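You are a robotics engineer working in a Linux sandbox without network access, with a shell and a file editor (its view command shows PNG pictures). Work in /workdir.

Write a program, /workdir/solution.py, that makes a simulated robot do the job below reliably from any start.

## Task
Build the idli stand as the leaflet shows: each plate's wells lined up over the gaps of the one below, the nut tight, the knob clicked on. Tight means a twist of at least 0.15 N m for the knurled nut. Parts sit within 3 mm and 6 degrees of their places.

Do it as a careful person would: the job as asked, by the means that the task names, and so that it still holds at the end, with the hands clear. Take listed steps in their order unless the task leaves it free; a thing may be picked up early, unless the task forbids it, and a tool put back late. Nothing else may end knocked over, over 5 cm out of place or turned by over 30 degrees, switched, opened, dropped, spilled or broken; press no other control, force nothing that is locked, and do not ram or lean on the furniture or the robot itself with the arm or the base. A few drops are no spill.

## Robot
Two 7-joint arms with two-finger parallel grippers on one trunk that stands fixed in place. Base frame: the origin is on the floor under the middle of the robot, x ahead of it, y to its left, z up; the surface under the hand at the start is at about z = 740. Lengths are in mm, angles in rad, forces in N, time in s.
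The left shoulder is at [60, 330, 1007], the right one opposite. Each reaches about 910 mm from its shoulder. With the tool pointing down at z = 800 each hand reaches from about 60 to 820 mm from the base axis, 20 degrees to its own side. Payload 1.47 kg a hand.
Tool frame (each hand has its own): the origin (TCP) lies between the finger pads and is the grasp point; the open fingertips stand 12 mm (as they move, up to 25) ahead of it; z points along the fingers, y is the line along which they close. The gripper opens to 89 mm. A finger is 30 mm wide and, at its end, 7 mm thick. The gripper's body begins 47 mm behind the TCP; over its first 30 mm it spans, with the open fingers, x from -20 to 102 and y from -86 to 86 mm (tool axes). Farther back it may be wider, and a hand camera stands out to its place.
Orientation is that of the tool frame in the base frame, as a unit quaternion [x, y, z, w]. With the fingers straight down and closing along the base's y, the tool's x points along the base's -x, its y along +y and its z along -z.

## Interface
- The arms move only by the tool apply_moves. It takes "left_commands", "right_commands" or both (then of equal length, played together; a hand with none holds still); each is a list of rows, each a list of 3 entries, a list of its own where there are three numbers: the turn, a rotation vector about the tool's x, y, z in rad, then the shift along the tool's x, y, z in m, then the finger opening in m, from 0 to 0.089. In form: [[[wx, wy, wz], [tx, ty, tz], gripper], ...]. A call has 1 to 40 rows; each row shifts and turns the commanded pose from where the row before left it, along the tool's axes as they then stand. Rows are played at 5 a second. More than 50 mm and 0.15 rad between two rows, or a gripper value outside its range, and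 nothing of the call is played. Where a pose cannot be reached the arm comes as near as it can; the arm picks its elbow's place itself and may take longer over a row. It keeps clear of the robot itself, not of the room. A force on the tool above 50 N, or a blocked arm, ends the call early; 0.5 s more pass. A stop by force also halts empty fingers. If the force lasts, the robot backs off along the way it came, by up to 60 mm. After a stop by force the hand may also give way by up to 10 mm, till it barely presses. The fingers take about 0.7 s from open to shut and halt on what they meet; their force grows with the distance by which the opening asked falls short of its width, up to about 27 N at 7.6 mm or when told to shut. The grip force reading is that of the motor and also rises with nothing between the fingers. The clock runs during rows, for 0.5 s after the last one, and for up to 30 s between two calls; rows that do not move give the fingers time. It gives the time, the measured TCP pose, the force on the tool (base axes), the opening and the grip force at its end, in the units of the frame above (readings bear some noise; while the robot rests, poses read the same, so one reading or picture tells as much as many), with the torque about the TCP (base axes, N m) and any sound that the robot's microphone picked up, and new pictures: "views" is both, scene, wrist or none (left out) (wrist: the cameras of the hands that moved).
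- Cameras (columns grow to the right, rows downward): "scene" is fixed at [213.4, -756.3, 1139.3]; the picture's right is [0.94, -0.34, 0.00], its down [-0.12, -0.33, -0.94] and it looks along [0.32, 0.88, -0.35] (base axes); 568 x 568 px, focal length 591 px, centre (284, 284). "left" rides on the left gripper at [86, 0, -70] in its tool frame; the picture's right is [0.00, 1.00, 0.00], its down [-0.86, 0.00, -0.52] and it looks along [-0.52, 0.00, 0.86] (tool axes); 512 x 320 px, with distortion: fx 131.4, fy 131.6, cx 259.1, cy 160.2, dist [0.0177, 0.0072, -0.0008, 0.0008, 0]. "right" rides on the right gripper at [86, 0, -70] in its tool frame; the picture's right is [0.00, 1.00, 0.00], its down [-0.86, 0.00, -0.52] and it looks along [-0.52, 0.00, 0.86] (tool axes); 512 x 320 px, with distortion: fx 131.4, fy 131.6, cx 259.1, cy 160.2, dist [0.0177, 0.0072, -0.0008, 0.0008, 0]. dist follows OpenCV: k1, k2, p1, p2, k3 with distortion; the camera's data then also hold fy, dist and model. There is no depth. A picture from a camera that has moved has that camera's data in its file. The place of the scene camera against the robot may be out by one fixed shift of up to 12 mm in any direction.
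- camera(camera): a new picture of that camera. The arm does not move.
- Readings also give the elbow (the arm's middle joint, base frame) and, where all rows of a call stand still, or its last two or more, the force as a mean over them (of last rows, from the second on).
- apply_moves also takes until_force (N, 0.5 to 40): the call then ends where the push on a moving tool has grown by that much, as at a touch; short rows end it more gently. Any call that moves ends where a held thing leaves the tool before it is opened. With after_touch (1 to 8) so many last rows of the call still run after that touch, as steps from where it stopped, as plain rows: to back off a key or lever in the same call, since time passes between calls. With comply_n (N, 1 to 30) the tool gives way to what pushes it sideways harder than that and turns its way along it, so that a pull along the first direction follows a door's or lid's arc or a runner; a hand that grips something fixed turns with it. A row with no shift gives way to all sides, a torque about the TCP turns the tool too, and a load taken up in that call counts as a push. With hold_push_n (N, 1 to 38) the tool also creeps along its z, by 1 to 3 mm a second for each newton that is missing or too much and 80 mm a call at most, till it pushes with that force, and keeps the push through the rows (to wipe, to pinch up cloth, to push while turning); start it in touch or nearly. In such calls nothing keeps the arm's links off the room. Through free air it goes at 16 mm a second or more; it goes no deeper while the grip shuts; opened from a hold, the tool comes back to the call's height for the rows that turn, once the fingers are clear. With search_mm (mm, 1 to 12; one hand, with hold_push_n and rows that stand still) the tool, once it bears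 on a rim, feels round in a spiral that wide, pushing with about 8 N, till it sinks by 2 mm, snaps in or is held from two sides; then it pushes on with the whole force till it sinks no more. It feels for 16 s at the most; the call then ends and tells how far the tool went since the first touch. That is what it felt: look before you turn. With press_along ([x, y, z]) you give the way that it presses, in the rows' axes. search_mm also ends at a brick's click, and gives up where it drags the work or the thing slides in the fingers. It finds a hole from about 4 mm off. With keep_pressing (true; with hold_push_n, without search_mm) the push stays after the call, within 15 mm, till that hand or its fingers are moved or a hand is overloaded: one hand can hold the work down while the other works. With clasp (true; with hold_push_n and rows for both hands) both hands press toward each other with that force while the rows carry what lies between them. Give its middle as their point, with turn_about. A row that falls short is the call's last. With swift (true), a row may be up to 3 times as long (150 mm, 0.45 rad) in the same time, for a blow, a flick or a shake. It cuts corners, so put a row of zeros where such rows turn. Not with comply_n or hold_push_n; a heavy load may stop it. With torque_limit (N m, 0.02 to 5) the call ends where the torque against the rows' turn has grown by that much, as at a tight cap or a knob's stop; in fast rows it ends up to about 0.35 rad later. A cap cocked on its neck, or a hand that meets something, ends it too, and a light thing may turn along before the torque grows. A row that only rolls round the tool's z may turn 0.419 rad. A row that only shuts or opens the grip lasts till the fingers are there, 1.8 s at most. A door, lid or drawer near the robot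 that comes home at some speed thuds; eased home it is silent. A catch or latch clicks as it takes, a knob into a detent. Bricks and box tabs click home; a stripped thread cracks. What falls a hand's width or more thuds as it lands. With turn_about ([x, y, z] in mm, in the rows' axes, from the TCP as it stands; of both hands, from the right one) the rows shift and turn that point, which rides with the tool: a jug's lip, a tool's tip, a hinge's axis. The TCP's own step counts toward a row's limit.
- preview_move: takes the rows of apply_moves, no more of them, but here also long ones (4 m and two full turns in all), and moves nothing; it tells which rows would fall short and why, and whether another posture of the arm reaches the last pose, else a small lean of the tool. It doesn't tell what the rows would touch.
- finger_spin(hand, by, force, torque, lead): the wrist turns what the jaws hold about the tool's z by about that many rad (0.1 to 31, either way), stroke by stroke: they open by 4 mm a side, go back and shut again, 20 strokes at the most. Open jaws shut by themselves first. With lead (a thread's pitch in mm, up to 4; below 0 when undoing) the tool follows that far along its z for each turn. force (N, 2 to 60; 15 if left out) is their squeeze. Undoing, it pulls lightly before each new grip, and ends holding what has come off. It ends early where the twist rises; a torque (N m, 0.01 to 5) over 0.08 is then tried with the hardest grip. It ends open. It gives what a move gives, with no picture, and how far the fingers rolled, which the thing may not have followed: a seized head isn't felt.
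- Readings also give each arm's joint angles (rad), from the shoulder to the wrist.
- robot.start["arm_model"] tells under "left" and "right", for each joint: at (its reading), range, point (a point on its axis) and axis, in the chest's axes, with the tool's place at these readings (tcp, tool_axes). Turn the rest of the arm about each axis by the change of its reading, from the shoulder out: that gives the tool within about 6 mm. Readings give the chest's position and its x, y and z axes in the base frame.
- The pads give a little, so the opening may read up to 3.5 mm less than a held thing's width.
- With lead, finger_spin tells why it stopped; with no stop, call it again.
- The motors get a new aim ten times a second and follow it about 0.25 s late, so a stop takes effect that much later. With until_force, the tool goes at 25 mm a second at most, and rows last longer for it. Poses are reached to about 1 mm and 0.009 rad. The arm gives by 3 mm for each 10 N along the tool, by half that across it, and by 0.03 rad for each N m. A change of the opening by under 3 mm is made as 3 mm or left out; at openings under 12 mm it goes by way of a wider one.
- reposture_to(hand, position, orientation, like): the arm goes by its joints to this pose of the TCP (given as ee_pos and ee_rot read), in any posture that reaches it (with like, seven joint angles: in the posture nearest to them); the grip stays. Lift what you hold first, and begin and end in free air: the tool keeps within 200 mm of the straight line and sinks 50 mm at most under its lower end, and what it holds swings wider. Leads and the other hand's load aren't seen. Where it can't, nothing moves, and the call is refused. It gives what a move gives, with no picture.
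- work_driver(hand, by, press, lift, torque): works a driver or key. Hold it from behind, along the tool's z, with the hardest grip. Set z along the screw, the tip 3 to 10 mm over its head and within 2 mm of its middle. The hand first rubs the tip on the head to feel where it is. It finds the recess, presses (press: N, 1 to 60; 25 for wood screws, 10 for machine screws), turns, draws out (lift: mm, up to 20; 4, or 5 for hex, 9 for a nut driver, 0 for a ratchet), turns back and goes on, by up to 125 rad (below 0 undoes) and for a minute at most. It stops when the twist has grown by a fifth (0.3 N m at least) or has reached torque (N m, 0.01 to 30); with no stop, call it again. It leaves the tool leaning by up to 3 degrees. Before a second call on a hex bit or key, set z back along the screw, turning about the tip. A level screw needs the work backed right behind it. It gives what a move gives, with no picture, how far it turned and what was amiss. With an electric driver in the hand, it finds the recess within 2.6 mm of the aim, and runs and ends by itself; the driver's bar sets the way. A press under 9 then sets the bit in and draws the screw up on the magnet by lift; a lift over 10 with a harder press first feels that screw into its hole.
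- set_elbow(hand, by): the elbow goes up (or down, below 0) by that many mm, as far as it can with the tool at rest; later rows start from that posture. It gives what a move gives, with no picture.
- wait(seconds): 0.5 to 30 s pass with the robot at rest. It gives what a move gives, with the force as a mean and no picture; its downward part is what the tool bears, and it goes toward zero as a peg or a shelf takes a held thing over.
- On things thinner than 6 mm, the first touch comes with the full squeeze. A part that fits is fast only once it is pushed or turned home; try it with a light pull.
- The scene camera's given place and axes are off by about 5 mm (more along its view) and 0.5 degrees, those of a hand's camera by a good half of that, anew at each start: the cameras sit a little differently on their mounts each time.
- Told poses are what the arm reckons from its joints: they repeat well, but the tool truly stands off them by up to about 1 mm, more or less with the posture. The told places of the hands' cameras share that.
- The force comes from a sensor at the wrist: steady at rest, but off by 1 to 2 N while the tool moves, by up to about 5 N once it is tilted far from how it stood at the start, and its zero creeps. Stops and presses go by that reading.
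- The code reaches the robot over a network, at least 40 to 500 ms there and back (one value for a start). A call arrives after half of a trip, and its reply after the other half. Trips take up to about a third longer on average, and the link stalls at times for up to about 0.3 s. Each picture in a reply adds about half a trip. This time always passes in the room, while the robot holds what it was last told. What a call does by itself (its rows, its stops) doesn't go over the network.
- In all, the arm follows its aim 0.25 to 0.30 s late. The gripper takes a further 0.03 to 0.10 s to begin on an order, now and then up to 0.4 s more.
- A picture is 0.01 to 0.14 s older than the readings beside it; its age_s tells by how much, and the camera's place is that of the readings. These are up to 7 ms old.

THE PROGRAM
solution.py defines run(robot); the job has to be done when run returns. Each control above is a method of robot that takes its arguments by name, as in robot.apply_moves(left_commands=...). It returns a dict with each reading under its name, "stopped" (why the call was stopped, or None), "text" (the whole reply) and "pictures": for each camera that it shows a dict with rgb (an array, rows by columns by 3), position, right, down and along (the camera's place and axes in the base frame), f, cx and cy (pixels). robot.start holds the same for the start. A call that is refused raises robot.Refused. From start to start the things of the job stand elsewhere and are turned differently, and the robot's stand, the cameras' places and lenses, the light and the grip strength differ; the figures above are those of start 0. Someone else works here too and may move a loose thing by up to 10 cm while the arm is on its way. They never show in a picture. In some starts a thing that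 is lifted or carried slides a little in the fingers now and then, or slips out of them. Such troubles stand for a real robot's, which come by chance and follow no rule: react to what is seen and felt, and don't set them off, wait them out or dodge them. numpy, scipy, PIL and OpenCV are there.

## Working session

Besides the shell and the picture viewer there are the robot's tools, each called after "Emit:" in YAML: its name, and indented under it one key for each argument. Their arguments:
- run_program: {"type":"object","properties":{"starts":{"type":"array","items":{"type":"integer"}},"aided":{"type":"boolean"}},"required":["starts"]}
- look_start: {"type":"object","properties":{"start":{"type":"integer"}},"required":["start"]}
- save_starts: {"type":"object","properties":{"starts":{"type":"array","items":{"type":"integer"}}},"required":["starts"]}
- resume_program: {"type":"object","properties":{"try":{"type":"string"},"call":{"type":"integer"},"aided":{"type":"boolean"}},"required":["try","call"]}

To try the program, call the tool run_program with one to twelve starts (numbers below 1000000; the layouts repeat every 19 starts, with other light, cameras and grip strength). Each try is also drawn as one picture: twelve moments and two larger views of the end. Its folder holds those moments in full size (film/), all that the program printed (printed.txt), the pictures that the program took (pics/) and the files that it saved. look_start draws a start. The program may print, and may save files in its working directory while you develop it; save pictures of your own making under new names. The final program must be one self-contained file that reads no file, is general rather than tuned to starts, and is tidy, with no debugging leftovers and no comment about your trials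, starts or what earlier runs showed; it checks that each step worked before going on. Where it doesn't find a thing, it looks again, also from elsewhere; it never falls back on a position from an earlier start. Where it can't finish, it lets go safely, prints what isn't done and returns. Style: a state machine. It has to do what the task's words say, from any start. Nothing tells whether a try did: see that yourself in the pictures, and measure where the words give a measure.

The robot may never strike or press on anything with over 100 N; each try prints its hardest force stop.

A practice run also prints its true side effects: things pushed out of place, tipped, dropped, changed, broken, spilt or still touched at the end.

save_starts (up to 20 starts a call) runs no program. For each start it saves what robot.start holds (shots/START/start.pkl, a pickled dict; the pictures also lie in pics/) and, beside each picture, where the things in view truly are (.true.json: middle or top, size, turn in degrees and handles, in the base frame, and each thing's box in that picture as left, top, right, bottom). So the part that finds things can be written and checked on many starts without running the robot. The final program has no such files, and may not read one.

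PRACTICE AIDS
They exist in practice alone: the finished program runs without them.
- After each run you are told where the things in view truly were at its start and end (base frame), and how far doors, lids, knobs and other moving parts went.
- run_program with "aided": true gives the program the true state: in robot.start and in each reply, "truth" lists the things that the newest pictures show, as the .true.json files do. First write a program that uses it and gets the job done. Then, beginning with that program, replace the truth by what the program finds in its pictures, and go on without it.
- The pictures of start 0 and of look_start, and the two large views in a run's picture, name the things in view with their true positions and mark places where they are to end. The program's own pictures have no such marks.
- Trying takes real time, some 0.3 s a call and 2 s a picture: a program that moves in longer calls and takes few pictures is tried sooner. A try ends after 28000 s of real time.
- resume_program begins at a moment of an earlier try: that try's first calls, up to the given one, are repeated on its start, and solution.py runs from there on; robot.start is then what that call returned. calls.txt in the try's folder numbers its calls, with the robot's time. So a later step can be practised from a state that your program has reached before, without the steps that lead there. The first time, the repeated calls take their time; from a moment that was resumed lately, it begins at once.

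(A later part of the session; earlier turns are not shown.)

```bash
cd /workdir/dev; cat m5_job.py
```

```text
# --------------------------------------------------------------------------------------- job

# Where each hand looks down from: x, y from the table's middle to its own side, turn of its facing, lean.
TABLE_MIDDLE_Y = 85.0
STATIONS = (((550, 190, 25, -15), (550, 390, 35, -20), (400, 300, 35, -25)),
            ((480, 110, 30, -20), (640, 330, 25, -15), (450, 470, 35, -25), (330, 220, 35, -25)),
            ((600, 250, 25, -10), (560, 500, 35, -15), (330, 400, 35, -25), (420, 130, 30, -25), (500, -200, 10, 0)))

# Where the rod is felt for, along the hand's facing and across it; the camera is least sure along it.
PROBES = sorted(((along, across) for along in np.arange(-4, 5) * 1.3 for across in (-1.3, 0, 1.3)
                 if abs(along) < 3 or not across), key=lambda probe: np.hypot(probe[0], 1.6 * probe[1]))

THREAD_PITCH = 1.25
TIGHT = 0.20                # N m; the nut is turned till the wrist feels this, well over what is asked
IN_LINE = 3 * DEG           # how far a plate may be turned from its place; half of what is asked
MOST_SETBACKS = 12          # troubles and puttings-down, for one part


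class State(Enum):
    SURVEY = auto()
    CHOOSE = auto()
    APPROACH = auto()
    GRASP = auto()
    PINCH = auto()
    CARRY = auto()
    THREAD = auto()
    SEAT = auto()
    REGRIP = auto()
    CLICK = auto()
    RELEASE = auto()
    SCREW = auto()
    TIGHTEN = auto()
    TAKE_BACK = auto()
    SET_DOWN = auto()
    ALIGN = auto()
    SLIDE = auto()
    RECOVER = auto()
    FINISH = auto()


class Job:
    """The state machine.  Each state is a method that does one step, checks it and names the next state."""

    def __init__(self, robot):
        self.robot, self.world = robot, World()
        self.arms = [Arm(robot, side) for side in SIDES]
        self.planner = Planner(self.world, self.arms)
        self.state, self.arm = State.SURVEY, self.arms[0]
        self.pick = self.hold = self.free_force = self.failed = None
        self.progress = self.surveys = self.setbacks = self.misses = 0

    def run(self):
        while self.state is not State.FINISH and self.setbacks < MOST_SETBACKS:
            try:
                self.state = getattr(self, self.state.name.lower())()
            except (Trouble, self.robot.Refused) as trouble:
                print(f"{self.state.name.lower()}: {trouble}")
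                self.setbacks, self.failed, self.state = self.setbacks + 1, self.state, State.RECOVER
        self.finish()

    def again(self, state, most, trouble):
        """Goes back to a state for another try, unless there have been too many."""
        self.misses += 1
        if self.misses > most:
            raise Trouble(trouble)
        return state

    @property
    def kind(self):
        return self.pick.part.kind

    @property
    def held(self):
        """The pose of the part in the hand."""
        return self.arm.pose @ self.hold

    @property
    def on_rod(self):
        """Whether the part that is or just was in the hand stands over the rod's axis."""
        return self.hold is not None and np.linalg.norm((self.held - self.world.stand)[:2, 3]) < 8

    @property
    def side_force(self):
        return (self.arm.read("wrist_force") - self.free_force) * [1, 1, 0]

    # ---- moves that several states share

    def travel(self, arm, q):
        """Takes an empty hand up from among the things and through free air to a posture."""
        if arm.aim[2, 3] < ROD_TOP + 70:
            out, *rest = self.planner.retreat(arm)
            arm.play(arm.steps([out], 12))
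            arm.play(arm.steps(rest, 25) + rest[-1:])
            arm.aim = arm.pose
        for route in self.planner.routes(arm, q):
            try:
                for posture in route:
                    arm.reposture(posture)
                return
            except self.robot.Refused:
                continue
        raise Trouble(f"the {arm.side} arm finds no free way")

    def park(self, arm):
        """Takes an arm to its own side of the table, with the elbow out of the other's way."""
        if not arm.parked:
            out = SIDES[arm.side]
            postures = arm.model.postures(shift(380, out * 480, 1050) @ hand_pose(out * 30 * DEG, 0), 2)
            self.travel(arm, max(postures, key=lambda q: out * arm.model.link_balls(q)[0, 1]))
            arm.parked = True

    def take_turn(self, arm, q):
        """Parks the other arm and brings this one to a posture."""
        for other in self.arms:
            if other is not arm:
                self.park(other)
        self.arm = arm
        self.travel(arm, q)

    def give_way(self):
        """Backs out of a grasp that something has blocked, to try another."""
        pick = self.pick
        pick.part.blocked.append(facing_of(pick.grasp))
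        ready = pick.goal.ready(pick.grasp, pick.hold)
        self.arm.move(moved(ready, max(self.arm.pose[2, 3] - ready[2, 3], 0) * UP), moved(ready, 25 * UP), stride=8)
        return self.again(State.CHOOSE, 5, f"something is in the way of the {self.kind.name}")

    def lift(self):
        """Lifts the part in the shut fingers, out from the stack if it lay there; gives a view of it."""
        arm, pick, part, world = self.arm, self.pick, self.pick.part, self.world
        self.hold = pick.goal.settled(np.linalg.inv(arm.pose) @ pick.grasp @ pick.hold)
        world.parts.remove(part)
        if part.kind.hang and tilt_of(part.pose) < 2.5 * DEG and not world.is_stray(part):
            world.spots.append(np.append(part.middle[:2], part.lowest))
        start, out = arm.aim, world.way_out(part)
        if not self.on_rod:
            arm.move(moved(start, 4 * UP), moved(start, out + 10 * UP), stride=4)
        elif not self.draw_off():
            raise Trouble(f"the {part.kind.name} is fast on the rod")
        self.misses = 0
        return arm.look(moved(start, out + pick.goal.lift * UP), stride=15)

    def draw_off(self):
        """Draws the held part up off the rod, with too little force to lift the stand; tells whether it came."""
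        start, way = self.arm.aim, ROD_TOP + 8 - self.held[2, 3]
        if way > 0 and self.arm.feel(moved(start, way * UP), 2.5 + 0.3 * len(self.world.stack), 2):
            self.arm.move(start, stride=2)
            return False
        return True

    def abandon(self):
        """Lowers what the hand holds till it rests on whatever is below, and lets go."""
        if self.arm.load:
            self.arm.feel(moved(self.arm.aim, (TABLE_Z - self.arm.aim[2, 3]) * UP), 3, 3)
        self.let_go()

    def let_go(self):
        self.hold = None
        if self.arm.gap == 0:
            self.arm.grip(min(max(self.arm.opening, self.pick.goal.width) + PLAY, 89))

    def check_hold(self, view):
        """Learns how the part lies in the fingers."""
        pose, _ = measure_held(self.kind, view.tool @ self.hold, view)
        self.hold = np.linalg.inv(view.tool) @ pose

    def tool_for(self, position, yaw=None):
        """The tool's pose that holds the part level at a position."""
        frame = levelled(self.arm.aim @ self.hold)
        if yaw is not None:
            frame = turn("z", wrap(yaw - yaw_of(frame), WELL_PITCH)) @ frame
        return placed(frame, position) @ np.linalg.inv(self.hold)

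    def wanted_yaw(self):
        """For a plate, the yaw that puts its wells over the gaps of the one below."""
        return yaw_of(self.world.stand) + WELL_PITCH / 2 if self.kind is PLATE and self.world.stack else None

    def feel_down(self, z, force, stride):
        """Lowers the held part's origin toward a height; tells whether something stopped it."""
        drop = self.held[2, 3] - z
        return drop > 0 and self.arm.feel(moved(self.arm.aim, -drop * UP), force, stride)

    def bring_over(self, goals):
        """Carries the part to the start of its way down to the first goal that it can reach; gives that way."""
        arm = self.arm
        for goal in goals:
            carry = self.planner.carry(arm, arm.joints, self.pick.part, arm.aim, self.hold, goal, {})
            if carry:
                arm.move(*carry.keys, stride=22)
                return carry.way_down
        raise Trouble(f"the {self.kind.name} cannot be brought to its place as it is held")

    def reach_top(self, paths):
        """Brings an open hand to the second pose of one of some paths to the stack's top.

        Gives the third pose, and the pictures that were taken on the way."""
        world = self.world
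        arm, q, path = self.planner.easiest(paths, world.stack[-1], self.arm)
        self.take_turn(arm, q)
        arm.gap = world.stack[-1].width + PLAY
        views = [arm.look(), arm.look(path[1])]
        stand, shown = world.measure_stand(world.stand, views, 3)
        if shown < SURE - 0.1:
            raise Trouble("the stand is not where it was seen")
        error, world.stand = (stand - world.stand)[:3, 3], stand
        return moved(path[2], error), views

    def reach_handle(self, motion):
        """The same for the topmost hub or the nut, taken from the side in order to be moved."""
        world = self.world
        kind, *above = world.stack[-2:] if world.stack[-1] is SPACER else world.stack[-1:]
        frame = world.stand @ shift(0, 0, world.seat_z - kind.length - SPACER.length * len(above))
        tools = frame @ turn("z", FACINGS) @ fingers(kind, LEAN, 23, 0)
        return self.reach_top([[placed(back, np.append(back[:2, 3], ROD_TOP + 85)), back, tool, motion @ tool]
                               for tool, back in zip(tools, tools @ BACK_OFF)])

    def take_handle(self, tool):
        """Shuts the fingers on what they have been brought before."""
        arm, top = self.arm, self.world.stack[-1]
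        if arm.feel(tool, 4, 2.5) and apart(arm.pose, tool)[0] > 3:
            raise Trouble(f"something is in the way of the top {top.name}")
        arm.grip(0)
        if not arm.holds(top):
            raise Trouble(f"the fingers missed the top {top.name}")

    def stand_back(self, guess):
        """Lets go of the stack's top, backs off, and checks the stack in a picture."""
        arm, world = self.arm, self.world
        arm.grip(world.stack[-1].width + PLAY)
        self.hold, world.stand = None, guess
        stand, shown = world.measure_stand(guess, [arm.look(arm.aim @ BACK_OFF, stride=12)], 1.5)
        if shown < SURE - 0.1:
            raise Trouble("the stack does not look as it should")
        if shown > SURE:
            world.stand = placed(stand, guess[:3, 3])

    # ---- states

    def survey(self):
        """Looks over the table with both hands, from other places each time, and round the stand if that is known."""
        views, first = [], self.world.ground is None
        for arm in self.arms:
            own, out = [arm.view()] if first and arm.reply is self.robot.start else [], SIDES[arm.side]
            for x, y, facing, lean in STATIONS[self.surveys % len(STATIONS)]:
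                position = np.array([x, TABLE_MIDDLE_Y + out * y, TRAVEL_Z])
                tool = hand_pose(bearing(position - arm.model.shoulder) + out * facing * DEG, lean * DEG)
                postures = arm.model.postures(placed(tool, position), 4)
                if postures:
                    self.take_turn(arm, min(postures, key=lambda q: np.abs(q - arm.joints).max()))
                    own.append(arm.look())
            for direction in (145, 100, 55) if own and self.world.stand is not None else ():
                q = self.planner.lookout(arm, own[-1], out * direction * DEG)
                if q is not None:
                    self.take_turn(arm, q)
                    own.append(arm.look())
            if arm.mount is MOUNT:
                arm.mount = calibrate(own)
            for view in own:
                view.pose = view.tool @ arm.mount
            views += own
        self.surveys, self.failed = self.surveys + 1, None
        self.world.update(views)
        no_leaflet = self.world.leaflet is None and not self.world.stack and self.surveys < len(STATIONS)
        if self.world.stand is None or no_leaflet:
            raise Trouble("the stand or the leaflet is not to be seen")
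        return State.CHOOSE

    def choose(self):
        """Settles on the next part, the arm and the grasp."""
        stack = self.world.stack
        if len(stack) + self.world.nut_tight > self.progress:
            self.progress, self.setbacks, self.surveys = len(stack) + self.world.nut_tight, 0, 0
        if NUT in stack and not self.world.nut_tight:
            return State.SCREW
        if len(stack) == len(STEPS):
            return State.FINISH
        pick = self.planner.choose(STEPS[len(stack)], self.arm)
        leaning = pick and pick.part.kind.hang and self.world.distance_of(pick.part) < 2 * PLATE.radius
        if abs(self.world.askew) > IN_LINE and not leaning:
            return State.ALIGN
        if pick is None:
            raise Trouble(f"no {STEPS[len(stack)].name} is in sight and in reach")
        self.pick = pick
        return State.APPROACH

    def approach(self):
        """Comes down over the part and measures it in three pictures."""
        pick = self.pick
        arm, part, goal = pick.arm, pick.part, pick.goal
        planned = self.planner.grasp_cost(arm, part, goal, pick.grasp, pick.hold, pick.skew)
        self.take_turn(arm, pick.postures[0])
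        arm.gap = goal.width + PLAY
        entry, first, second, _ = way_in(goal.ready(pick.grasp, pick.hold), pick.skew, arm.model.shoulder)
        views = [arm.look(entry, first), arm.look(second)]
        self.world.measure_neighbours(part, views)
        for last in (False, True):
            pose, shown = self.world.measure_part(part, views)
            if shown.mean() < SURE or shown[-1] < min(SURE, shown[0] - 0.15):
                part.doubt += 0.3
                raise Trouble(f"the {part.kind.name} is not where it was seen")
            part.pose, part.measured = pose, True
            grasp = goal.frame(part, pick.grasp @ pick.hold) @ np.linalg.inv(pick.hold)
            distance, angle = apart(grasp, pick.grasp)
            if (distance > 20 or angle > 12 * DEG
                    or self.planner.grasp_cost(arm, part, goal, grasp, pick.hold, pick.skew) > planned + 0.7):
                return self.again(State.CHOOSE, 5, f"the {part.kind.name} lies awkwardly")
            pick.grasp = grasp
            if not last:
                views.append(arm.look(way_in(goal.ready(grasp, pick.hold), pick.skew, arm.model.shoulder)[-1]))
        return State.PINCH if pick.by_rim else State.GRASP

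    def grasp(self):
        """Feels its way down, shuts the fingers and lifts the part."""
        arm, pick = self.arm, self.pick
        if arm.feel(pick.goal.ready(pick.grasp, pick.hold), 4, 3.5) or arm.feel(pick.grasp, 3, 1.5):
            if apart(arm.pose, pick.grasp)[0] > 3.3:
                return self.give_way()
            arm.move(moved(arm.aim, UP))
        if pick.goal.exact:
            arm.take(self.kind)
            self.check_hold(self.lift())
        else:
            arm.grip(0)
            arm.take(replace(self.kind, width=np.clip(arm.opening, self.kind.length - 1, pick.goal.width)))
            self.lift()
        return State.CARRY if pick.goal.on_rod else State.SET_DOWN

    def pinch(self):
        """Slides the lower finger under the rim of a disc, shuts the fingers and lifts it."""
        arm, pick = self.arm, self.pick
        ready = pick.goal.ready(pick.grasp, pick.hold)
        arm.feel(moved(ready, -2 * UP), 1.5, 1.0)
        if arm.pose[2, 3] < ready[2, 3] + 3:
            arm.move(moved(arm.aim, 0.7 * UP))
            arm.feel(moved(arm.aim, 1.15 * (pick.grasp - ready)[:3, 3]), 8, 1.5)
        if apart(arm.pose, pick.grasp)[0] > 7:
            return self.give_way()
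        arm.grip(0)
        view = self.lift()
        if fit(RIM, Part(self.kind, self.held).rim, [view], [4, 4, 2, 0.08, 0.08, 0])[1][0] < SURE:
            raise Trouble(f"the fingers missed the {self.kind.name}")
        arm.load = replace(self.kind, width=arm.opening)
        return State.SET_DOWN

    def carry(self):
        """Brings the part over the stand, and measures the hold and the rod; on a second try, from aside too."""
        arm, world = self.arm, self.world
        goal = self.planner.rod_goal(self.kind)
        if self.on_rod:
            way = goal.way_down(self.tool_for(goal.position))
            views = [arm.look(way[0], moved(way[0], 60 * sideways(way[0])))]
        else:
            self.bring_over([goal])
            self.check_hold(arm.look())
            views, way = [], goal.way_down(self.tool_for(goal.position))
        views.append(arm.look(way[0]))
        self.free_force, arm.heard = arm.read("wrist_force"), ""
        self.check_hold(views[-1])
        kind = self.kind
        outline = [ring(kind.radius + 1.5, z, 24) for z in (-kind.hang * (kind is HOOD), kind.length)]
        for view in views:
            view.hide(apply(view.tool @ self.hold, np.vstack(outline + [ring(kind.radius - 12, -kind.hang, 24)])))
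        stand, shown = world.measure_stand(world.stand, views, 3)
        if shown < SURE:
            raise Trouble("the stand is not where it was seen")
        world.stand = stand
        if kind.hang and abs(world.askew) > IN_LINE + DEG:
            raise Trouble("the top plate has turned out of line")
        return State.THREAD

    def thread(self):
        """Feels for the rod's tip with the bore, by light touches."""
        arm = self.arm
        ahead, side = heading(facing_of(arm.aim)), sideways(arm.aim)
        seen = self.world.stand[:3, 3] + ROD_TOP * UP
        untried, tried = [(arm.rod_offset + along) * ahead + across * side for along, across in PROBES], []
        arm.move(self.tool_for(seen + max(self.held[2, 3] - ROD_TOP, 20) * UP, self.wanted_yaw()))
        while untried and len(tried) < (len(PROBES) if self.misses else 9):
            offset = untried.pop(0)
            if any(np.linalg.norm(offset - old) < 0.6 for old in tried):
                continue
            tried.append(offset)
            above = arm.home_in(self.tool_for(seen + offset + 4 * UP, self.wanted_yaw()))
            self.free_force = arm.read("wrist_force")
            touched = arm.feel(moved(above, -11 * UP), 2.2, 0.6)
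            if not touched or self.held[2, 3] < ROD_TOP - 5:
                arm.rod_offset = np.clip((arm.rod_offset + offset @ ahead) / 2, -1.5, 1.5)
                return State.SEAT
            if np.linalg.norm(self.side_force) > 0.6:
                untried.insert(0, (self.held[:3, 3] - seen) * [1, 1, 0] + 1.1 * unit(self.side_force))
            arm.move(moved(arm.aim, 5 * UP), stride=3)
        arm.move(moved(arm.aim, 15 * UP))
        return self.again(State.CARRY, 1, f"the {self.kind.name} does not find the rod")

    def seat(self):
        """Lowers the part along the rod till it rests, and checks its height and its turn."""
        arm, rest = self.arm, self.world.rest_z(self.kind)
        for n in range(10):
            stages = ((max(ROD_TOP - 36, rest + 6), 1.5), (rest + 6, 4.0), (rest - 5, 0.8))
            touched = any(self.feel_down(z, 3.5 + 0.25 * n, stride) for z, stride in stages)
            if self.kind is NUT and not touched and n:
                return State.TAKE_BACK
            if self.kind.hang or not touched:
                self.check_hold(arm.look())
            wanted, height = self.wanted_yaw(), self.held[2, 3] - rest
            turned = wanted is not None and abs(wrap(wanted - yaw_of(self.held), WELL_PITCH)) > 2.5 * DEG
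            if touched and abs(height) < (2.8 if self.kind.hang else 4.5) and not turned:
                return State.CLICK if self.kind is KNOB else State.RELEASE
            arm.move(self.tool_for(self.held[:3, 3] + 3 * UP, wanted), stride=2)
            if np.linalg.norm(self.side_force) > 0.7:
                arm.move(moved(arm.aim, np.clip(self.side_force, -1.5, 1.5) + 0.5 * unit(self.side_force)))
            if touched and height > 2.8:
                self.ease_down(5.5 + 0.4 * n, 1.3 + 0.1 * n)
        raise Trouble(f"the {self.kind.name} does not go down to its seat")

    def ease_down(self, depth, width):
        """Circles under a light push, so that a part that has caught on the rod slips on."""
        middle, turns = self.arm.aim, np.linspace(0, 1, 28)
        self.arm.play([moved(middle, width * np.sin(np.pi * t) * heading(8 * np.pi * t) - depth * min(6 * t, 1) * UP)
                       for t in turns])
        self.arm.move(moved(middle, min(self.arm.pose[2, 3] + 1 - middle[2, 3], 0) * UP), stride=2)

    def regrip(self):
        """Feels whether a part that has left the fingers lies on the rod, and takes it again."""
        arm, rest, self.hold = self.arm, self.world.rest_z(self.kind), self.pick.hold
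        tool = np.linalg.inv(self.hold)
        seat = placed(turn("z", facing_of(arm.aim) - facing_of(tool)), self.world.stand[:3, 3] + rest * UP) @ tool
        above, caught = max(arm.aim[2, 3] - seat[2, 3], 8), SHOULDER_Z - rest
        arm.move(moved(seat, above * UP), stride=10)
        for height in (caught, 0) if 0 < caught < above + 3 else (0,):
            arm.feel(moved(seat, height * UP), 3, 3)
            arm.grip(0)
            if arm.holds(self.kind):
                arm.load = self.kind
                if self.kind is NUT:
                    return State.RELEASE
                if self.kind is PLATE:
                    self.hold = np.linalg.inv(arm.pose) @ best_yaw(self.held, [arm.look()])
                arm.move(moved(arm.aim, 3 * UP), stride=2)
                return State.SEAT
            arm.grip(self.kind.width + PLAY)
        self.hold = None
        raise Trouble(f"the {self.kind.name} is not on the rod")

    def click(self):
        """Presses the knob till it is heard to snap; failing that, tries it with a pull."""
        arm = self.arm
        rest = arm.aim
        for force in (24, 30, 36):
            if "snap" in arm.heard:
                break
            arm.feel(moved(rest, -1.6 * force * UP), force, 1.0)
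            arm.play(arm.steps([rest], 4))
        if "snap" not in arm.heard:
            arm.play(arm.steps([moved(rest, 6 * UP)], 1.0) + [moved(rest, 6 * UP)] * 3)
            fast = arm.read("wrist_force")[2] - self.free_force[2] < -3
            arm.play(arm.steps([rest], 2))
            if not fast:
                raise Trouble("the knob does not click on")
        return State.RELEASE

    def release(self):
        """Leaves the part on the rod."""
        world, plate = self.world, self.kind is PLATE
        guess = placed(turn("z", yaw_of(self.held if plate else world.stand)), self.held[:3, 3] * [1, 1, 0])
        if plate and world.stack:
            world.lower_yaw = yaw_of(world.stand)
        world.stack.append(self.kind)
        self.misses = 0
        self.stand_back(guess)
        return State.CHOOSE

    def screw(self):
        """Takes the nut from straight above and runs it down the thread."""
        world, reach = self.world, finger_reach(NUT.width)
        inward = -unit(world.stand[:3, 3])
        tools = shift(*world.stand[:2, 3], THREAD_START_Z + 3 + reach) @ hand_pose(FACINGS, 0)
        tool, _ = self.reach_top([[moved(tool, 75 * UP + 80 * inward), moved(tool, 24 * UP + 12 * inward), tool]
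                                  for tool in tools])
        arm = self.arm
        if arm.feel(arm.home_in(moved(tool, 16 * UP)) @ shift(0, 0, 16), 4, 2.5):
            raise Trouble("something is in the way of the nut")
        for _ in range(5):
            arm.spin(by=15, force=15, torque=0.18, lead=THREAD_PITCH)
            if arm.reply["stopped"] or arm.pose[2, 3] - reach < world.seat_z - NUT.length + 0.5:
                return State.TIGHTEN
        raise Trouble("the nut does not come down")

    def tighten(self):
        """Turns the nut on in small steps, pressing down so that the stand does not turn with it."""
        arm, world = self.arm, self.world
        height = world.seat_z - NUT.length + 3 + finger_reach(NUT.width)
        start = placed(arm.aim, np.append(arm.aim[:2, 3], height))
        start = start @ turn("z", min(1.4 - arm.model.roll * arm.joints[6], 0))
        twists = [0.0, 0.0]
        for push in (3, 4, 5, 6, 8, 8, 8):
            arm.move(start)
            free = arm.read("moment")[2]
            arm.take(NUT)
            angle = 0.0
            while angle < 1 and not world.nut_tight:
                angle += 0.12 if twists[-1] < TIGHT - 0.03 else 0.06
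                turned = start @ turn("z", angle)
                if not arm.play([turned @ shift(0, 0, min(push + 5 * angle, 9))] * 4):
                    break
                twists.append(arm.read("moment")[2] - free)
                world.nut_tight = np.median(twists[-3:]) > TIGHT
            arm.play([turned])
            arm.grip(NUT.width + PLAY)
            if world.nut_tight:
                return State.CHOOSE
        return State.TAKE_BACK

    def take_back(self):
        """Leaves a nut that does not take the thread loose on the rod, to be turned over."""
        world = self.world
        world.stack = list(STEPS[:STEPS.index(NUT)])
        if self.arm.load:
            self.feel_down(world.seat_z - 2, 3.5, 0.8)
        self.let_go()
        world.parts.append(Part(NUT, world.stand @ shift(0, 0, world.seat_z), measured=True, top=-UP))
        self.setbacks += 1
        return State.CHOOSE

    def set_down(self):
        """Puts the part in the hand on a free spot, from where it can be taken better."""
        arm, part, world = self.arm, self.pick.part, self.world
        goal, planner = self.pick.goal, self.planner
        goals = [goal] * (not goal.on_rod) + planner.spot_goals(part, type(goal))
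        if type(goal) is Goal and not part.kind.hang:
            goals += planner.spot_goals(part, SideGoal)
        way = self.bring_over(goals + [planner.home_goal(part, type(goal))])
        arm.move(way[0], stride=20)
        early = arm.feel(way[1], 5, 5)
        if self.pick.by_rim:
            arm.load = None
            arm.feel(way[-1], 8, 4)
        else:
            arm.feel(moved(way[-1], -12 * UP), 2.5, 1.5)
            world.parts.append(part.put(self.held, goal.exact))
        self.let_go()
        self.setbacks += 1
        return State.SURVEY if self.failed or early or self.pick.by_rim else State.CHOOSE

    def align(self):
        """Measures the top plate against the one below, and turns it back into line by its hub."""
        world = self.world

        def correction():
            return world.stand @ turn("z", -np.clip(world.askew, -0.5, 0.5)) @ np.linalg.inv(world.stand)

        self.setbacks += 1
        tool, views = self.reach_handle(correction())
        world.measure_lower(views)
        if abs(world.askew) > IN_LINE / 2:
            self.take_handle(tool)
            arm, motion = self.arm, correction()
            arm.move(moved(arm.aim, 2 * UP), moved(motion @ arm.aim, 2 * UP), motion @ arm.aim, stride=1.5)
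            self.stand_back(motion @ world.stand)
        return State.CHOOSE

    def slide(self):
        """Draws the stand a little aside by its top, to free a part that lies too near to it."""
        world = self.world
        offset = world.way_aside()
        self.take_handle(self.reach_handle(shift(*offset))[0])
        start = self.arm.pose
        self.arm.feel(moved(self.arm.aim, offset), 9, 1.5)
        self.stand_back(moved(world.stand, (self.arm.pose - start)[:3, 3] * [1, 1, 0]))
        return State.CHOOSE if world.lower_yaw is None or HOOD in world.stack else State.ALIGN

    def recover(self):
        """After a trouble: finds a part on the rod again, or frees the hand and looks anew."""
        arm, on_rod = self.arm, self.on_rod
        self.misses = 0
        if arm.load and self.hold is not None and self.failed is not State.SET_DOWN:
            if on_rod and not self.draw_off():
                return State.RELEASE if self.kind is NUT else State.SEAT
            if on_rod:
                arm.move(moved(arm.aim, max(ROD_TOP + HOVER - self.held[2, 3], 0) * UP), stride=8)
            return State.SET_DOWN
        if self.failed in (State.APPROACH, State.GRASP, State.PINCH) and self.hold is None:
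            self.pick.part.blocked.append(facing_of(self.pick.grasp))
        self.abandon()
        if self.failed is State.CHOOSE and self.world.way_aside() is not None:
            return State.SLIDE
        return State.REGRIP if on_rod else State.SURVEY

    def finish(self):
        """Lets go, takes the hands away and tells what is not done."""
        steps = [self.set_down] if self.arm.load and self.hold is not None and not self.on_rod else []
        steps += [self.abandon, self.let_go]
        steps += [partial(self.park, arm) for arm in sorted(self.arms, key=lambda arm: arm is not self.arm)]
        for step in steps:
            try:
                step()
            except (Trouble, self.robot.Refused) as trouble:
                print(f"finish: {trouble}")
        missing = [f"{kind.name} (step {n})" for n, kind in enumerate(STEPS, 1) if n > len(self.world.stack)]
        if NUT in self.world.stack and not self.world.nut_tight:
            missing.insert(0, "tightening the nut")
        print("Not done: " + ", ".join(missing) if missing else "The idli stand is built.")
```

```bash
cd /workdir/dev; cat m0_head.py m1_arm.py m3_view.py m3_fit.py
```

```text
"""Builds the idli stand: five plates and spacers in turn, the hood, the nut and the knob.

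The hand cameras survey the table, then measure each part and the rod from close by.  A part
is taken with the fingers leaning, so that the rod passes the palm as the part goes down it.

Lengths are in mm and angles in rad.  A pose is a 4 x 4 matrix in the base frame.  The frame
of a part has its z along the bore and its origin at the lower mouth of the bore.
"""
from copy import copy
from dataclasses import dataclass, field, replace
from enum import Enum, auto
from functools import partial
from itertools import combinations, product

import cv2
import numpy as np
from scipy import ndimage
from scipy.spatial.transform import Rotation

DEG = np.pi / 180
UP = np.array([0.0, 0.0, 1.0])
SIDES = {"left": 1, "right": -1}

TABLE_Z = 740.0
BOARD_Z = TABLE_Z + 9
BOSS_Z = TABLE_Z + 26
ROD_TOP = TABLE_Z + 184
ROD_RADIUS = 3.9
FOOT_RADIUS = 58.0
LEAFLET_WIDTH, LEAFLET_HEIGHT, LEAFLET_LEAN = 420.0, 265.0, 33 * DEG


class Trouble(Exception):
    """A step did not work."""


# ------------------------------------------------------------------------------------ poses

def turn(axis, angle):
    """Rotation(s) about the x, y or z axis."""
    angle = np.asarray(angle, float)
    i, j = {"x": (1, 2), "y": (2, 0), "z": (0, 1)}[axis]
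    out = np.tile(np.eye(4), angle.shape + (1, 1))
    out[..., i, i] = out[..., j, j] = np.cos(angle)
    out[..., j, i] = np.sin(angle)
    out[..., i, j] = -np.sin(angle)
    return out


def shift(x, y, z):
    out = np.eye(4)
    out[:3, 3] = x, y, z
    return out


def twist(step):
    """The pose for a shift (three numbers) and a rotation vector (three more)."""
    out = shift(*step[:3])
    out[:3, :3] = Rotation.from_rotvec(step[3:]).as_matrix()
    return out


def apply(pose, points):
    return np.asarray(points) @ np.swapaxes(pose[..., :3, :3], -1, -2) + pose[..., None, :3, 3]


def placed(pose, position):
    out = pose.copy()
    out[:3, 3] = position
    return out


def moved(pose, offset):
    return placed(pose, pose[:3, 3] + offset)


def unit(vectors):
    return vectors / np.maximum(np.linalg.norm(vectors, axis=-1, keepdims=True), 1e-9)


def heading(angle):
    return np.array([np.cos(angle), np.sin(angle), 0.0])


def bearing(vector):
    return np.arctan2(vector[1], vector[0])


def wrap(angle, period=2 * np.pi):
    return (angle + period / 2) % period - period / 2


def tilt_of(pose):
    return np.arccos(np.clip(pose[2, 2], -1, 1))


def swing(start, end):
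    """The least rotation that takes one direction into another."""
    axis = np.cross(start, end)
    return twist(np.r_[0, 0, 0, unit(axis) * np.arctan2(np.linalg.norm(axis), np.dot(start, end))])


def levelled(pose):
    return placed(swing(pose[:3, 2], UP) @ pose, pose[:3, 3])


def yaw_of(pose):
    return bearing(levelled(pose)[:3, 0])


def apart(one, other):
    """The distance and the angle between two poses."""
    change = np.linalg.inv(one) @ other
    return np.linalg.norm(change[:3, 3]), Rotation.from_matrix(change[:3, :3]).magnitude()


def blend(start, end, count):
    """So many even steps from one pose to another, the first pose left out."""
    share = np.arange(1, count + 1)[:, None] / count
    spin = Rotation.from_matrix(start[:3, :3].T @ end[:3, :3]).as_rotvec()
    out = np.tile(np.eye(4), (count, 1, 1))
    out[:, :3, :3] = start[:3, :3] @ Rotation.from_rotvec(share * spin).as_matrix()
    out[:, :3, 3] = start[:3, 3] + share * (end[:3, 3] - start[:3, 3])
    return out


def hand_pose(facing, lean):
    """Fingers down, the camera behind them, their tips swung forward by lean."""
    return turn("z", facing) @ turn("y", np.pi - lean)


def facing_of(tool):
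    return bearing(tool[:3, 1]) - np.pi / 2


def ring(radius, z, count):
    angle = np.arange(count) * 2 * np.pi / count
    return np.stack([radius * np.cos(angle), radius * np.sin(angle), np.full(count, z)], -1)


# ------------------------------------------------------------------------------------- arms

UPPER_ARM = np.array([52.5, 0.0, 293.0])
FOREARM = np.array([-77.5, 0.0, 342.5])
WRIST_OFFSET = np.array([-76.0, 0.0, 97.0])
FLANGE_TO_TOOL = shift(0, 0, 149.8) @ turn("z", np.pi)
STRAIGHT_ELBOW = np.arctan2(UPPER_ARM[0], UPPER_ARM[2]) - np.arctan2(FOREARM[0], FOREARM[2])
FINGER_HALF_WIDTH = 15.0


def finger_reach(opening):
    """How far the fingertips stand ahead of the tool's origin."""
    return np.interp(opening, (20, 30, 40, 60, 89), (25.5, 25.2, 24.3, 21.3, 12.6))


def gripper_balls(opening):
    """Balls (x, y, z, radius) that fill out the gripper, in its own axes."""
    tip, side = finger_reach(opening), opening / 2
    balls = []
    for sign in (-1, 1):
        for x in (-11.5, 0, 11.5):
            balls += [(x, sign * (side + 3.5), tip - z, 3.5) for z in (3.5, 12)]
        balls += [(x, sign * (side + 7), tip - z, 8) for x in (-8, 8) for z in (24, 42)]
        balls += [(0, sign * (side + 38), -52, 13), (0, sign * 28, -70, 26), (0, sign * 18, -115, 36)]
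    balls += [(-42, 0, -102, 19), (-42, 0, -120, 19), (88, 0, -84, 20), (60, 0, -115, 14), (0, 0, -170, 48)]
    return np.array(balls, float)


class Kinematics:
    """The model of one arm, for many postures at a time."""

    def __init__(self, start, side):
        model = start["arm_model"][side]
        self.shoulder = np.add(start["chest position"], model["point"][0])
        self.roll = np.sign(model["axis"][0][2])
        self.limits = np.array(model["range"])
        self.limits[3] = STRAIGHT_ELBOW + 0.1, self.limits[3, 1] - 0.1

    def frames(self, q):
        """The frames of the seven joints, and the tool's pose."""
        pose, joints = shift(*self.shoulder), []
        for i, link in enumerate((None, None, None, UPPER_ARM, FOREARM, None, WRIST_OFFSET)):
            if link is not None:
                pose = pose @ shift(*link)
            pose = pose @ (turn("y", q[..., i]) if i % 2 else turn("z", self.roll * q[..., i]))
            joints.append(pose)
        return np.stack(joints, -3), pose @ FLANGE_TO_TOOL

    def jacobian(self, joints, tool):
        axes = np.where(np.arange(7)[:, None] % 2, joints[..., :3, 1], self.roll * joints[..., :3, 2])
        levers = (tool[..., None, :3, 3] - joints[..., :3, 3]) / 500
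        return np.swapaxes(np.concatenate([np.cross(axes, levers), axes], -1), -1, -2)

    def postures(self, tool, count):
        """The easiest few postures that reach a pose."""
        q7 = np.tile(np.linspace(-2.9, 2.9, 59), 2)
        hand = tool @ np.linalg.inv(FLANGE_TO_TOOL) @ turn("z", -self.roll * q7) @ shift(*-WRIST_OFFSET)
        span = hand[:, :3, 3] - self.shoulder
        upper, fore = np.linalg.norm(UPPER_ARM), np.linalg.norm(FOREARM)
        with np.errstate(invalid="ignore", divide="ignore"):
            bend = np.arccos(((span ** 2).sum(1) - upper ** 2 - fore ** 2) / (2 * upper * fore))
            q4 = bend + STRAIGHT_ELBOW
            local = unit(UPPER_ARM @ turn("y", q4)[:, :3, :3] + FOREARM)
            seen = np.einsum("nji,nj->ni", hand[:, :3, :3], unit(span))
            spread = np.arccos(local[:, 2] / np.hypot(seen[:, 0], seen[:, 2]))
        q6 = wrap(np.repeat([1, -1], len(q7) // 2) * spread - np.arctan2(seen[:, 0], seen[:, 2]))
        before = hand @ turn("y", -q6)
        seen = np.einsum("nji,nj->ni", before[:, :3, :3], span)
        q5 = wrap(np.arctan2(local[:, 1], local[:, 0]) - np.arctan2(seen[:, 1], seen[:, 0]))
        top = before @ turn("z", -q5) @ turn("y", -q4)
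        q1, q3 = np.arctan2(top[:, 1, 2], top[:, 0, 2]), np.arctan2(top[:, 2, 1], -top[:, 2, 0])
        q2 = np.arccos(np.clip(top[:, 2, 2], -1, 1))
        flip = np.abs(q1) + np.abs(q3) > np.pi
        q = np.stack([self.roll * wrap(q1 + np.pi * flip), np.where(flip, -q2, q2),
                      self.roll * wrap(q3 + np.pi * flip), q4, self.roll * q5, q6, q7], -1)
        q = q[np.isfinite(q).all(1)]
        strain, best = self.strain(q), []
        for i in np.argsort(strain):
            if strain[i] < 1 and len(best) < count and all(np.abs(q[i] - b).max() > 0.4 for b in best):
                best.append(q[i])
        return best

    def follow(self, q, paths):
        """The postures along tool paths when the joints move least, and each path's worst miss."""
        track, miss = [], np.zeros(len(q))
        for goal in np.swapaxes(paths, 0, 1):
            for _ in range(5):
                joints, tool = self.frames(q)
                spin = np.cross(tool[:, :3, :3], goal[:, :3, :3], axis=1).sum(2) / 2
                error = np.hstack([(goal[:, :3, 3] - tool[:, :3, 3]) / 500, spin])
                if np.abs(error).max() < 1e-3:
                    break
                jac = self.jacobian(joints, tool)
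                pull = np.linalg.solve(jac @ np.swapaxes(jac, 1, 2) + 1e-4 * np.eye(6), error[..., None])
                q = np.clip(q + (jac * pull).sum(1), *self.limits.T)
            track.append(q)
            miss = np.maximum(miss, np.linalg.norm(error, axis=1))
        return np.stack(track, 1), miss

    def strain(self, q):
        """About 0 in an easy posture; 1 at a joint's end, a singularity or a low elbow."""
        joints, tool = self.frames(q)
        margin = np.minimum(q - self.limits[:, 0], self.limits[:, 1] - q).min(-1)
        jac = self.jacobian(joints, tool)
        weakest = np.sqrt(np.abs(np.linalg.eigvalsh(jac @ np.swapaxes(jac, -1, -2))[..., 0]))
        span = unit(joints[..., 4, :3, 3] - self.shoulder)
        upright = (unit(np.cross(span, joints[..., 3, :3, 3] - self.shoulder)) * unit(np.cross(span, UP))).sum(-1)
        return (np.maximum(0, (0.5 - margin) / 0.46) ** 2 + np.maximum(0, (0.2 - weakest) / 0.17) ** 2
                + 0.8 * (1 - upright))

    def link_balls(self, q):
        """The middles of balls of radius 65 that fill out the forearm and the wrist."""
        joints, _ = self.frames(q)
        elbow, wrist, flange = (joints[..., i, :3, 3] for i in (3, 4, 6))
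        return np.stack([elbow, flange, (wrist + flange) / 2]
                        + [wrist + share * (elbow - wrist) for share in (0, 0.2, 0.4, 0.7)], -2)


# ---------------------------------------------------------------------------------- pictures

MOUNT = shift(86, 0, -69.5) @ turn("y", -31.15 * DEG) @ turn("z", np.pi / 2)

# Edges of the open gripper as its camera sees them: two ends in the tool's axes, for the side y > 0.
GRIPPER_EDGES = np.array([
    [(-14.6, 44.4, 6.0), (-14.6, 44.4, -20.0)],
    [(10.0, 44.5, 12.1), (-10.0, 44.5, 12.1)],
    [(14.9, 51.5, -2.0), (14.9, 51.5, 9.0)],
    [(14.4, 46.8, 11.9), (14.4, 49.0, 11.9)],
    [(7.3, 67.4, -35.9), (7.6, 74.1, -43.1)],
    [(24.2, 1.3, -45.6), (23.9, 18.0, -45.5)]])


def gripper_solids(opening):
    """The corners of convex pieces that hold the gripper."""
    side, tip = opening / 2, finger_reach(opening)
    finger = [(x, y, z) for x in (-16, 16) for y, z in
              ((side - 1, tip + 1), (side + 8, tip + 1), (side - 1, tip - 42), (side + 11, tip - 42))]
    link = [(x, y, z) for x in (-16, 20) for y, z in
            ((side, tip - 40), (side + 28, tip - 44), (side + 34, tip - 70), (50, -85), (10, -70))]
    body = [(x, y, z) for x in (0, 26) for y, z in ((0, -45), (45, -45), (45, -75), (0, -75))]
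    return [np.multiply(corners, (1, sign, 1)) for corners in (finger, link, body) for sign in (1, -1)]


class View:
    """One picture of a hand camera, and where it was taken from."""

    def __init__(self, picture, tool, mount, opening):
        self.tool, self.pose = tool, tool @ mount
        self.rgb = cv2.GaussianBlur(picture["rgb"].astype(np.float32), (0, 0), 0.6)
        self.focal = np.array([picture["f"], picture["fy"]])
        self.centre = np.array([picture["cx"], picture["cy"]])
        self.distortion = picture["dist"]
        self.open = np.ones(self.rgb.shape[:2], np.float32)
        for corners in gripper_solids(opening):
            self.hide(apply(tool, corners))

    @property
    def eye(self):
        return self.pose[:3, 3]

    def project(self, points):
        local = (points - self.eye) @ self.pose[:3, :3]
        x, y = np.moveaxis(np.clip(local[..., :2] / np.maximum(local[..., 2:], 1e-3), -4, 4), -1, 0)
        k1, k2, p1, p2, k3 = self.distortion
        r2 = x * x + y * y
        gain = 1 + r2 * (k1 + r2 * (k2 + r2 * k3))
        return self.centre + self.focal * np.stack([x * gain + 2 * p1 * x * y + p2 * (r2 + 2 * x * x),
                                                    y * gain + 2 * p2 * x * y + p1 * (r2 + 2 * y * y)], -1)

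    def glare(self):
        """From 0 to 1, how far each pixel lies in a wide patch that is too bright to show its colour."""
        blown = (self.rgb[..., 1] > 248).astype(np.float32)
        return np.clip(4 * cv2.GaussianBlur(blown, (0, 0), 14) - 0.8, 0, 1)

    def hide(self, corners):
        """Marks the pixels that a convex solid covers as of no use."""
        ahead = corners[(corners - self.eye) @ self.pose[:3, 2] > 1]
        if len(ahead) > 2:
            pixels = np.round(self.project(ahead).clip(-2000, 2000)).astype(np.int32)
            cv2.fillConvexPoly(self.open, cv2.convexHull(pixels), 0)


def sample(image, pixels):
    """The values of an image at a grid of pixels; zero outside it."""
    return cv2.remap(image, pixels.astype(np.float32), None, cv2.INTER_LINEAR, borderMode=cv2.BORDER_CONSTANT)


# ------------------------------------------------------------------------- fitting outlines

OPPONENT = np.array([[0.33, 0.33, 0.33], [0.9, -0.9, 0.0], [0.0, -0.7, 0.7]], np.float32).T
PIXEL_STEP = 0.5


class Edges:
    """The edges that a picture shows across an outline, within some pixels of it."""

    def __init__(self, view, pose, outline, reach):
        points, tangents = outline(apply(np.linalg.inv(pose), [view.eye])[0])
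        pixels = view.project(apply(pose, points))
        along = unit(view.project(apply(pose, points + 0.1 * tangents)) - pixels)
        normal = along[:, ::-1] * [1, -1]
        self.offsets = np.arange(-reach, reach + 0.01, PIXEL_STEP)
        line = pixels[:, None] + np.arange(-reach - 1, reach + 1.01, PIXEL_STEP)[:, None] * normal[:, None]
        colour = sum(sample(view.rgb, line + step * along[:, None]) for step in (-0.8, 0, 0.8)) / 3
        slope = np.linalg.norm((colour[:, 2:] - colour[:, :-2]) @ OPPONENT, axis=2)
        slope /= colour.mean((1, 2))[:, None] + 25
        before, here, after = slope[:, :-2], slope[:, 1:-1], slope[:, 2:]
        in_sight = ndimage.minimum_filter1d(sample(view.open, line), 5)[:, 2:-2] > 0.99
        peaks = in_sight & (here > before) & (here >= after)
        seen = in_sight[:, len(self.offsets) // 2]
        moves = np.array([view.project(apply(pose @ twist(step), points)) - pixels for step in 1e-3 * np.eye(6)])
        self.strength = (peaks * here ** 2 / (here ** 2 + 0.05 ** 2))[seen]
        self.weight = (peaks * np.sqrt(here))[seen]
        bend = np.maximum(4 * here - 2 * before - 2 * after, 1e-6)
        self.places = (self.offsets + PIXEL_STEP * (after - before) / bend)[seen]
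        self.jacobian = 1e3 * (moves * normal).sum(2).T[seen]
        self.pixels, self.normal = pixels[seen], normal[seen]

    def nearest(self, tolerance):
        """For each point of the outline, the offset of its edge and how far that can be trusted."""
        closeness = np.exp(-0.5 * np.clip(self.places / tolerance, -9, 9) ** 2)
        best = np.arange(len(closeness)), (closeness * self.strength * self.weight).argmax(1)
        trust = (closeness * self.strength)[best]
        return self.places[best] * (trust > 0), trust


def support(outline, pose, views, tolerance=1.0):
    """For each view, the share of an outline that lies on edges."""
    edges = [Edges(view, pose, outline, 3) for view in views]
    return np.array([e.nearest(tolerance)[1].sum() / (len(e.jacobian) + 3) for e in edges])


def likeliest_step(edges, spread):
    """The change of pose that puts an outline on the most edges, by narrowing random draws."""
    table = ndimage.gaussian_filter1d(np.vstack([e.strength for e in edges]), 0.9 / PIXEL_STEP, mode="constant")
    table = np.pad(table, ((0, 0), (1, 1)))
    jacobian = np.vstack([e.jacobian for e in edges]) / PIXEL_STEP
    dice, rows = np.random.default_rng(0), np.arange(len(table))
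    best = np.zeros((1, 6))
    for scale in (1, 0.4, 0.2, 0.1):
        draws = best[dice.integers(len(best), size=1500)] + scale * spread * dice.normal(size=(1500, 6))
        steps = np.vstack([best, draws])
        columns = np.clip(np.rint(steps @ jacobian.T).astype(int) + table.shape[1] // 2, 0, table.shape[1] - 1)
        score = table[rows, columns].mean(1) - 0.0008 * ((steps / np.maximum(spread, 1e-9)) ** 2).sum(1)
        best = steps[np.argsort(-score)[:40]]
    return best[0]


def fit(outline, pose, views, spread):
    """The pose near a guess at which an outline lies on edges, and for each view the share that does.

    spread tells how far the guess may be out along and about its own axes."""
    spread, total = np.asarray(spread, float), np.zeros(6)
    for scale, reach in ((1, 14), (0.35, 6)):
        edges = [Edges(view, pose, outline, reach) for view in views]
        if sum(len(e.jacobian) for e in edges) < 10:
            return pose, np.zeros(len(views))
        step = likeliest_step(edges, scale * spread)
        pose, total = pose @ twist(step), total + step
    for tolerance in (1.2, 1.0, 0.8, 0.8):
        edges = [Edges(view, pose, outline, 3) for view in views]
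        offset, trust = map(np.concatenate, zip(*[e.nearest(tolerance) for e in edges]))
        jacobian = np.vstack([e.jacobian for e in edges]) * spread
        weighted = jacobian.T * trust / 0.7 ** 2
        pull = weighted @ offset - total / np.maximum(spread, 1e-9)
        step = spread * np.linalg.solve(weighted @ jacobian + np.eye(6), pull)
        pose, total = pose @ twist(step), total + step
    return pose, support(outline, pose, views)


def best_fit(fits):
    return max(fits, key=lambda found: found[1].mean())


def segments(ends, spacing):
    """Points along straight edges, and their directions."""
    pieces = [np.linspace(a, b, int(np.linalg.norm(b - a) / spacing) + 2) for a, b in ends]
    return np.vstack(pieces), np.vstack([np.tile(unit(p[-1] - p[0]), (len(p), 1)) for p in pieces])


def calibrate(views):
    """A camera's true seat on the gripper, from the edges of the open fingers in its pictures."""
    views = [copy(view) for view in views]
    for view in views:
        view.pose, view.open = MOUNT, np.pad(np.ones_like(view.open)[2:-2, 2:-2], 2)
    edges = segments(apply(np.linalg.inv(MOUNT), np.vstack([GRIPPER_EDGES, GRIPPER_EDGES * [1, -1, 1]])), 1.0)
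    seen_at, _ = fit(lambda eye: edges, MOUNT, views, [1.8, 1.8, 3.6, 0.004, 0.004, 0.004])
    return MOUNT @ np.linalg.inv(seen_at) @ MOUNT
```

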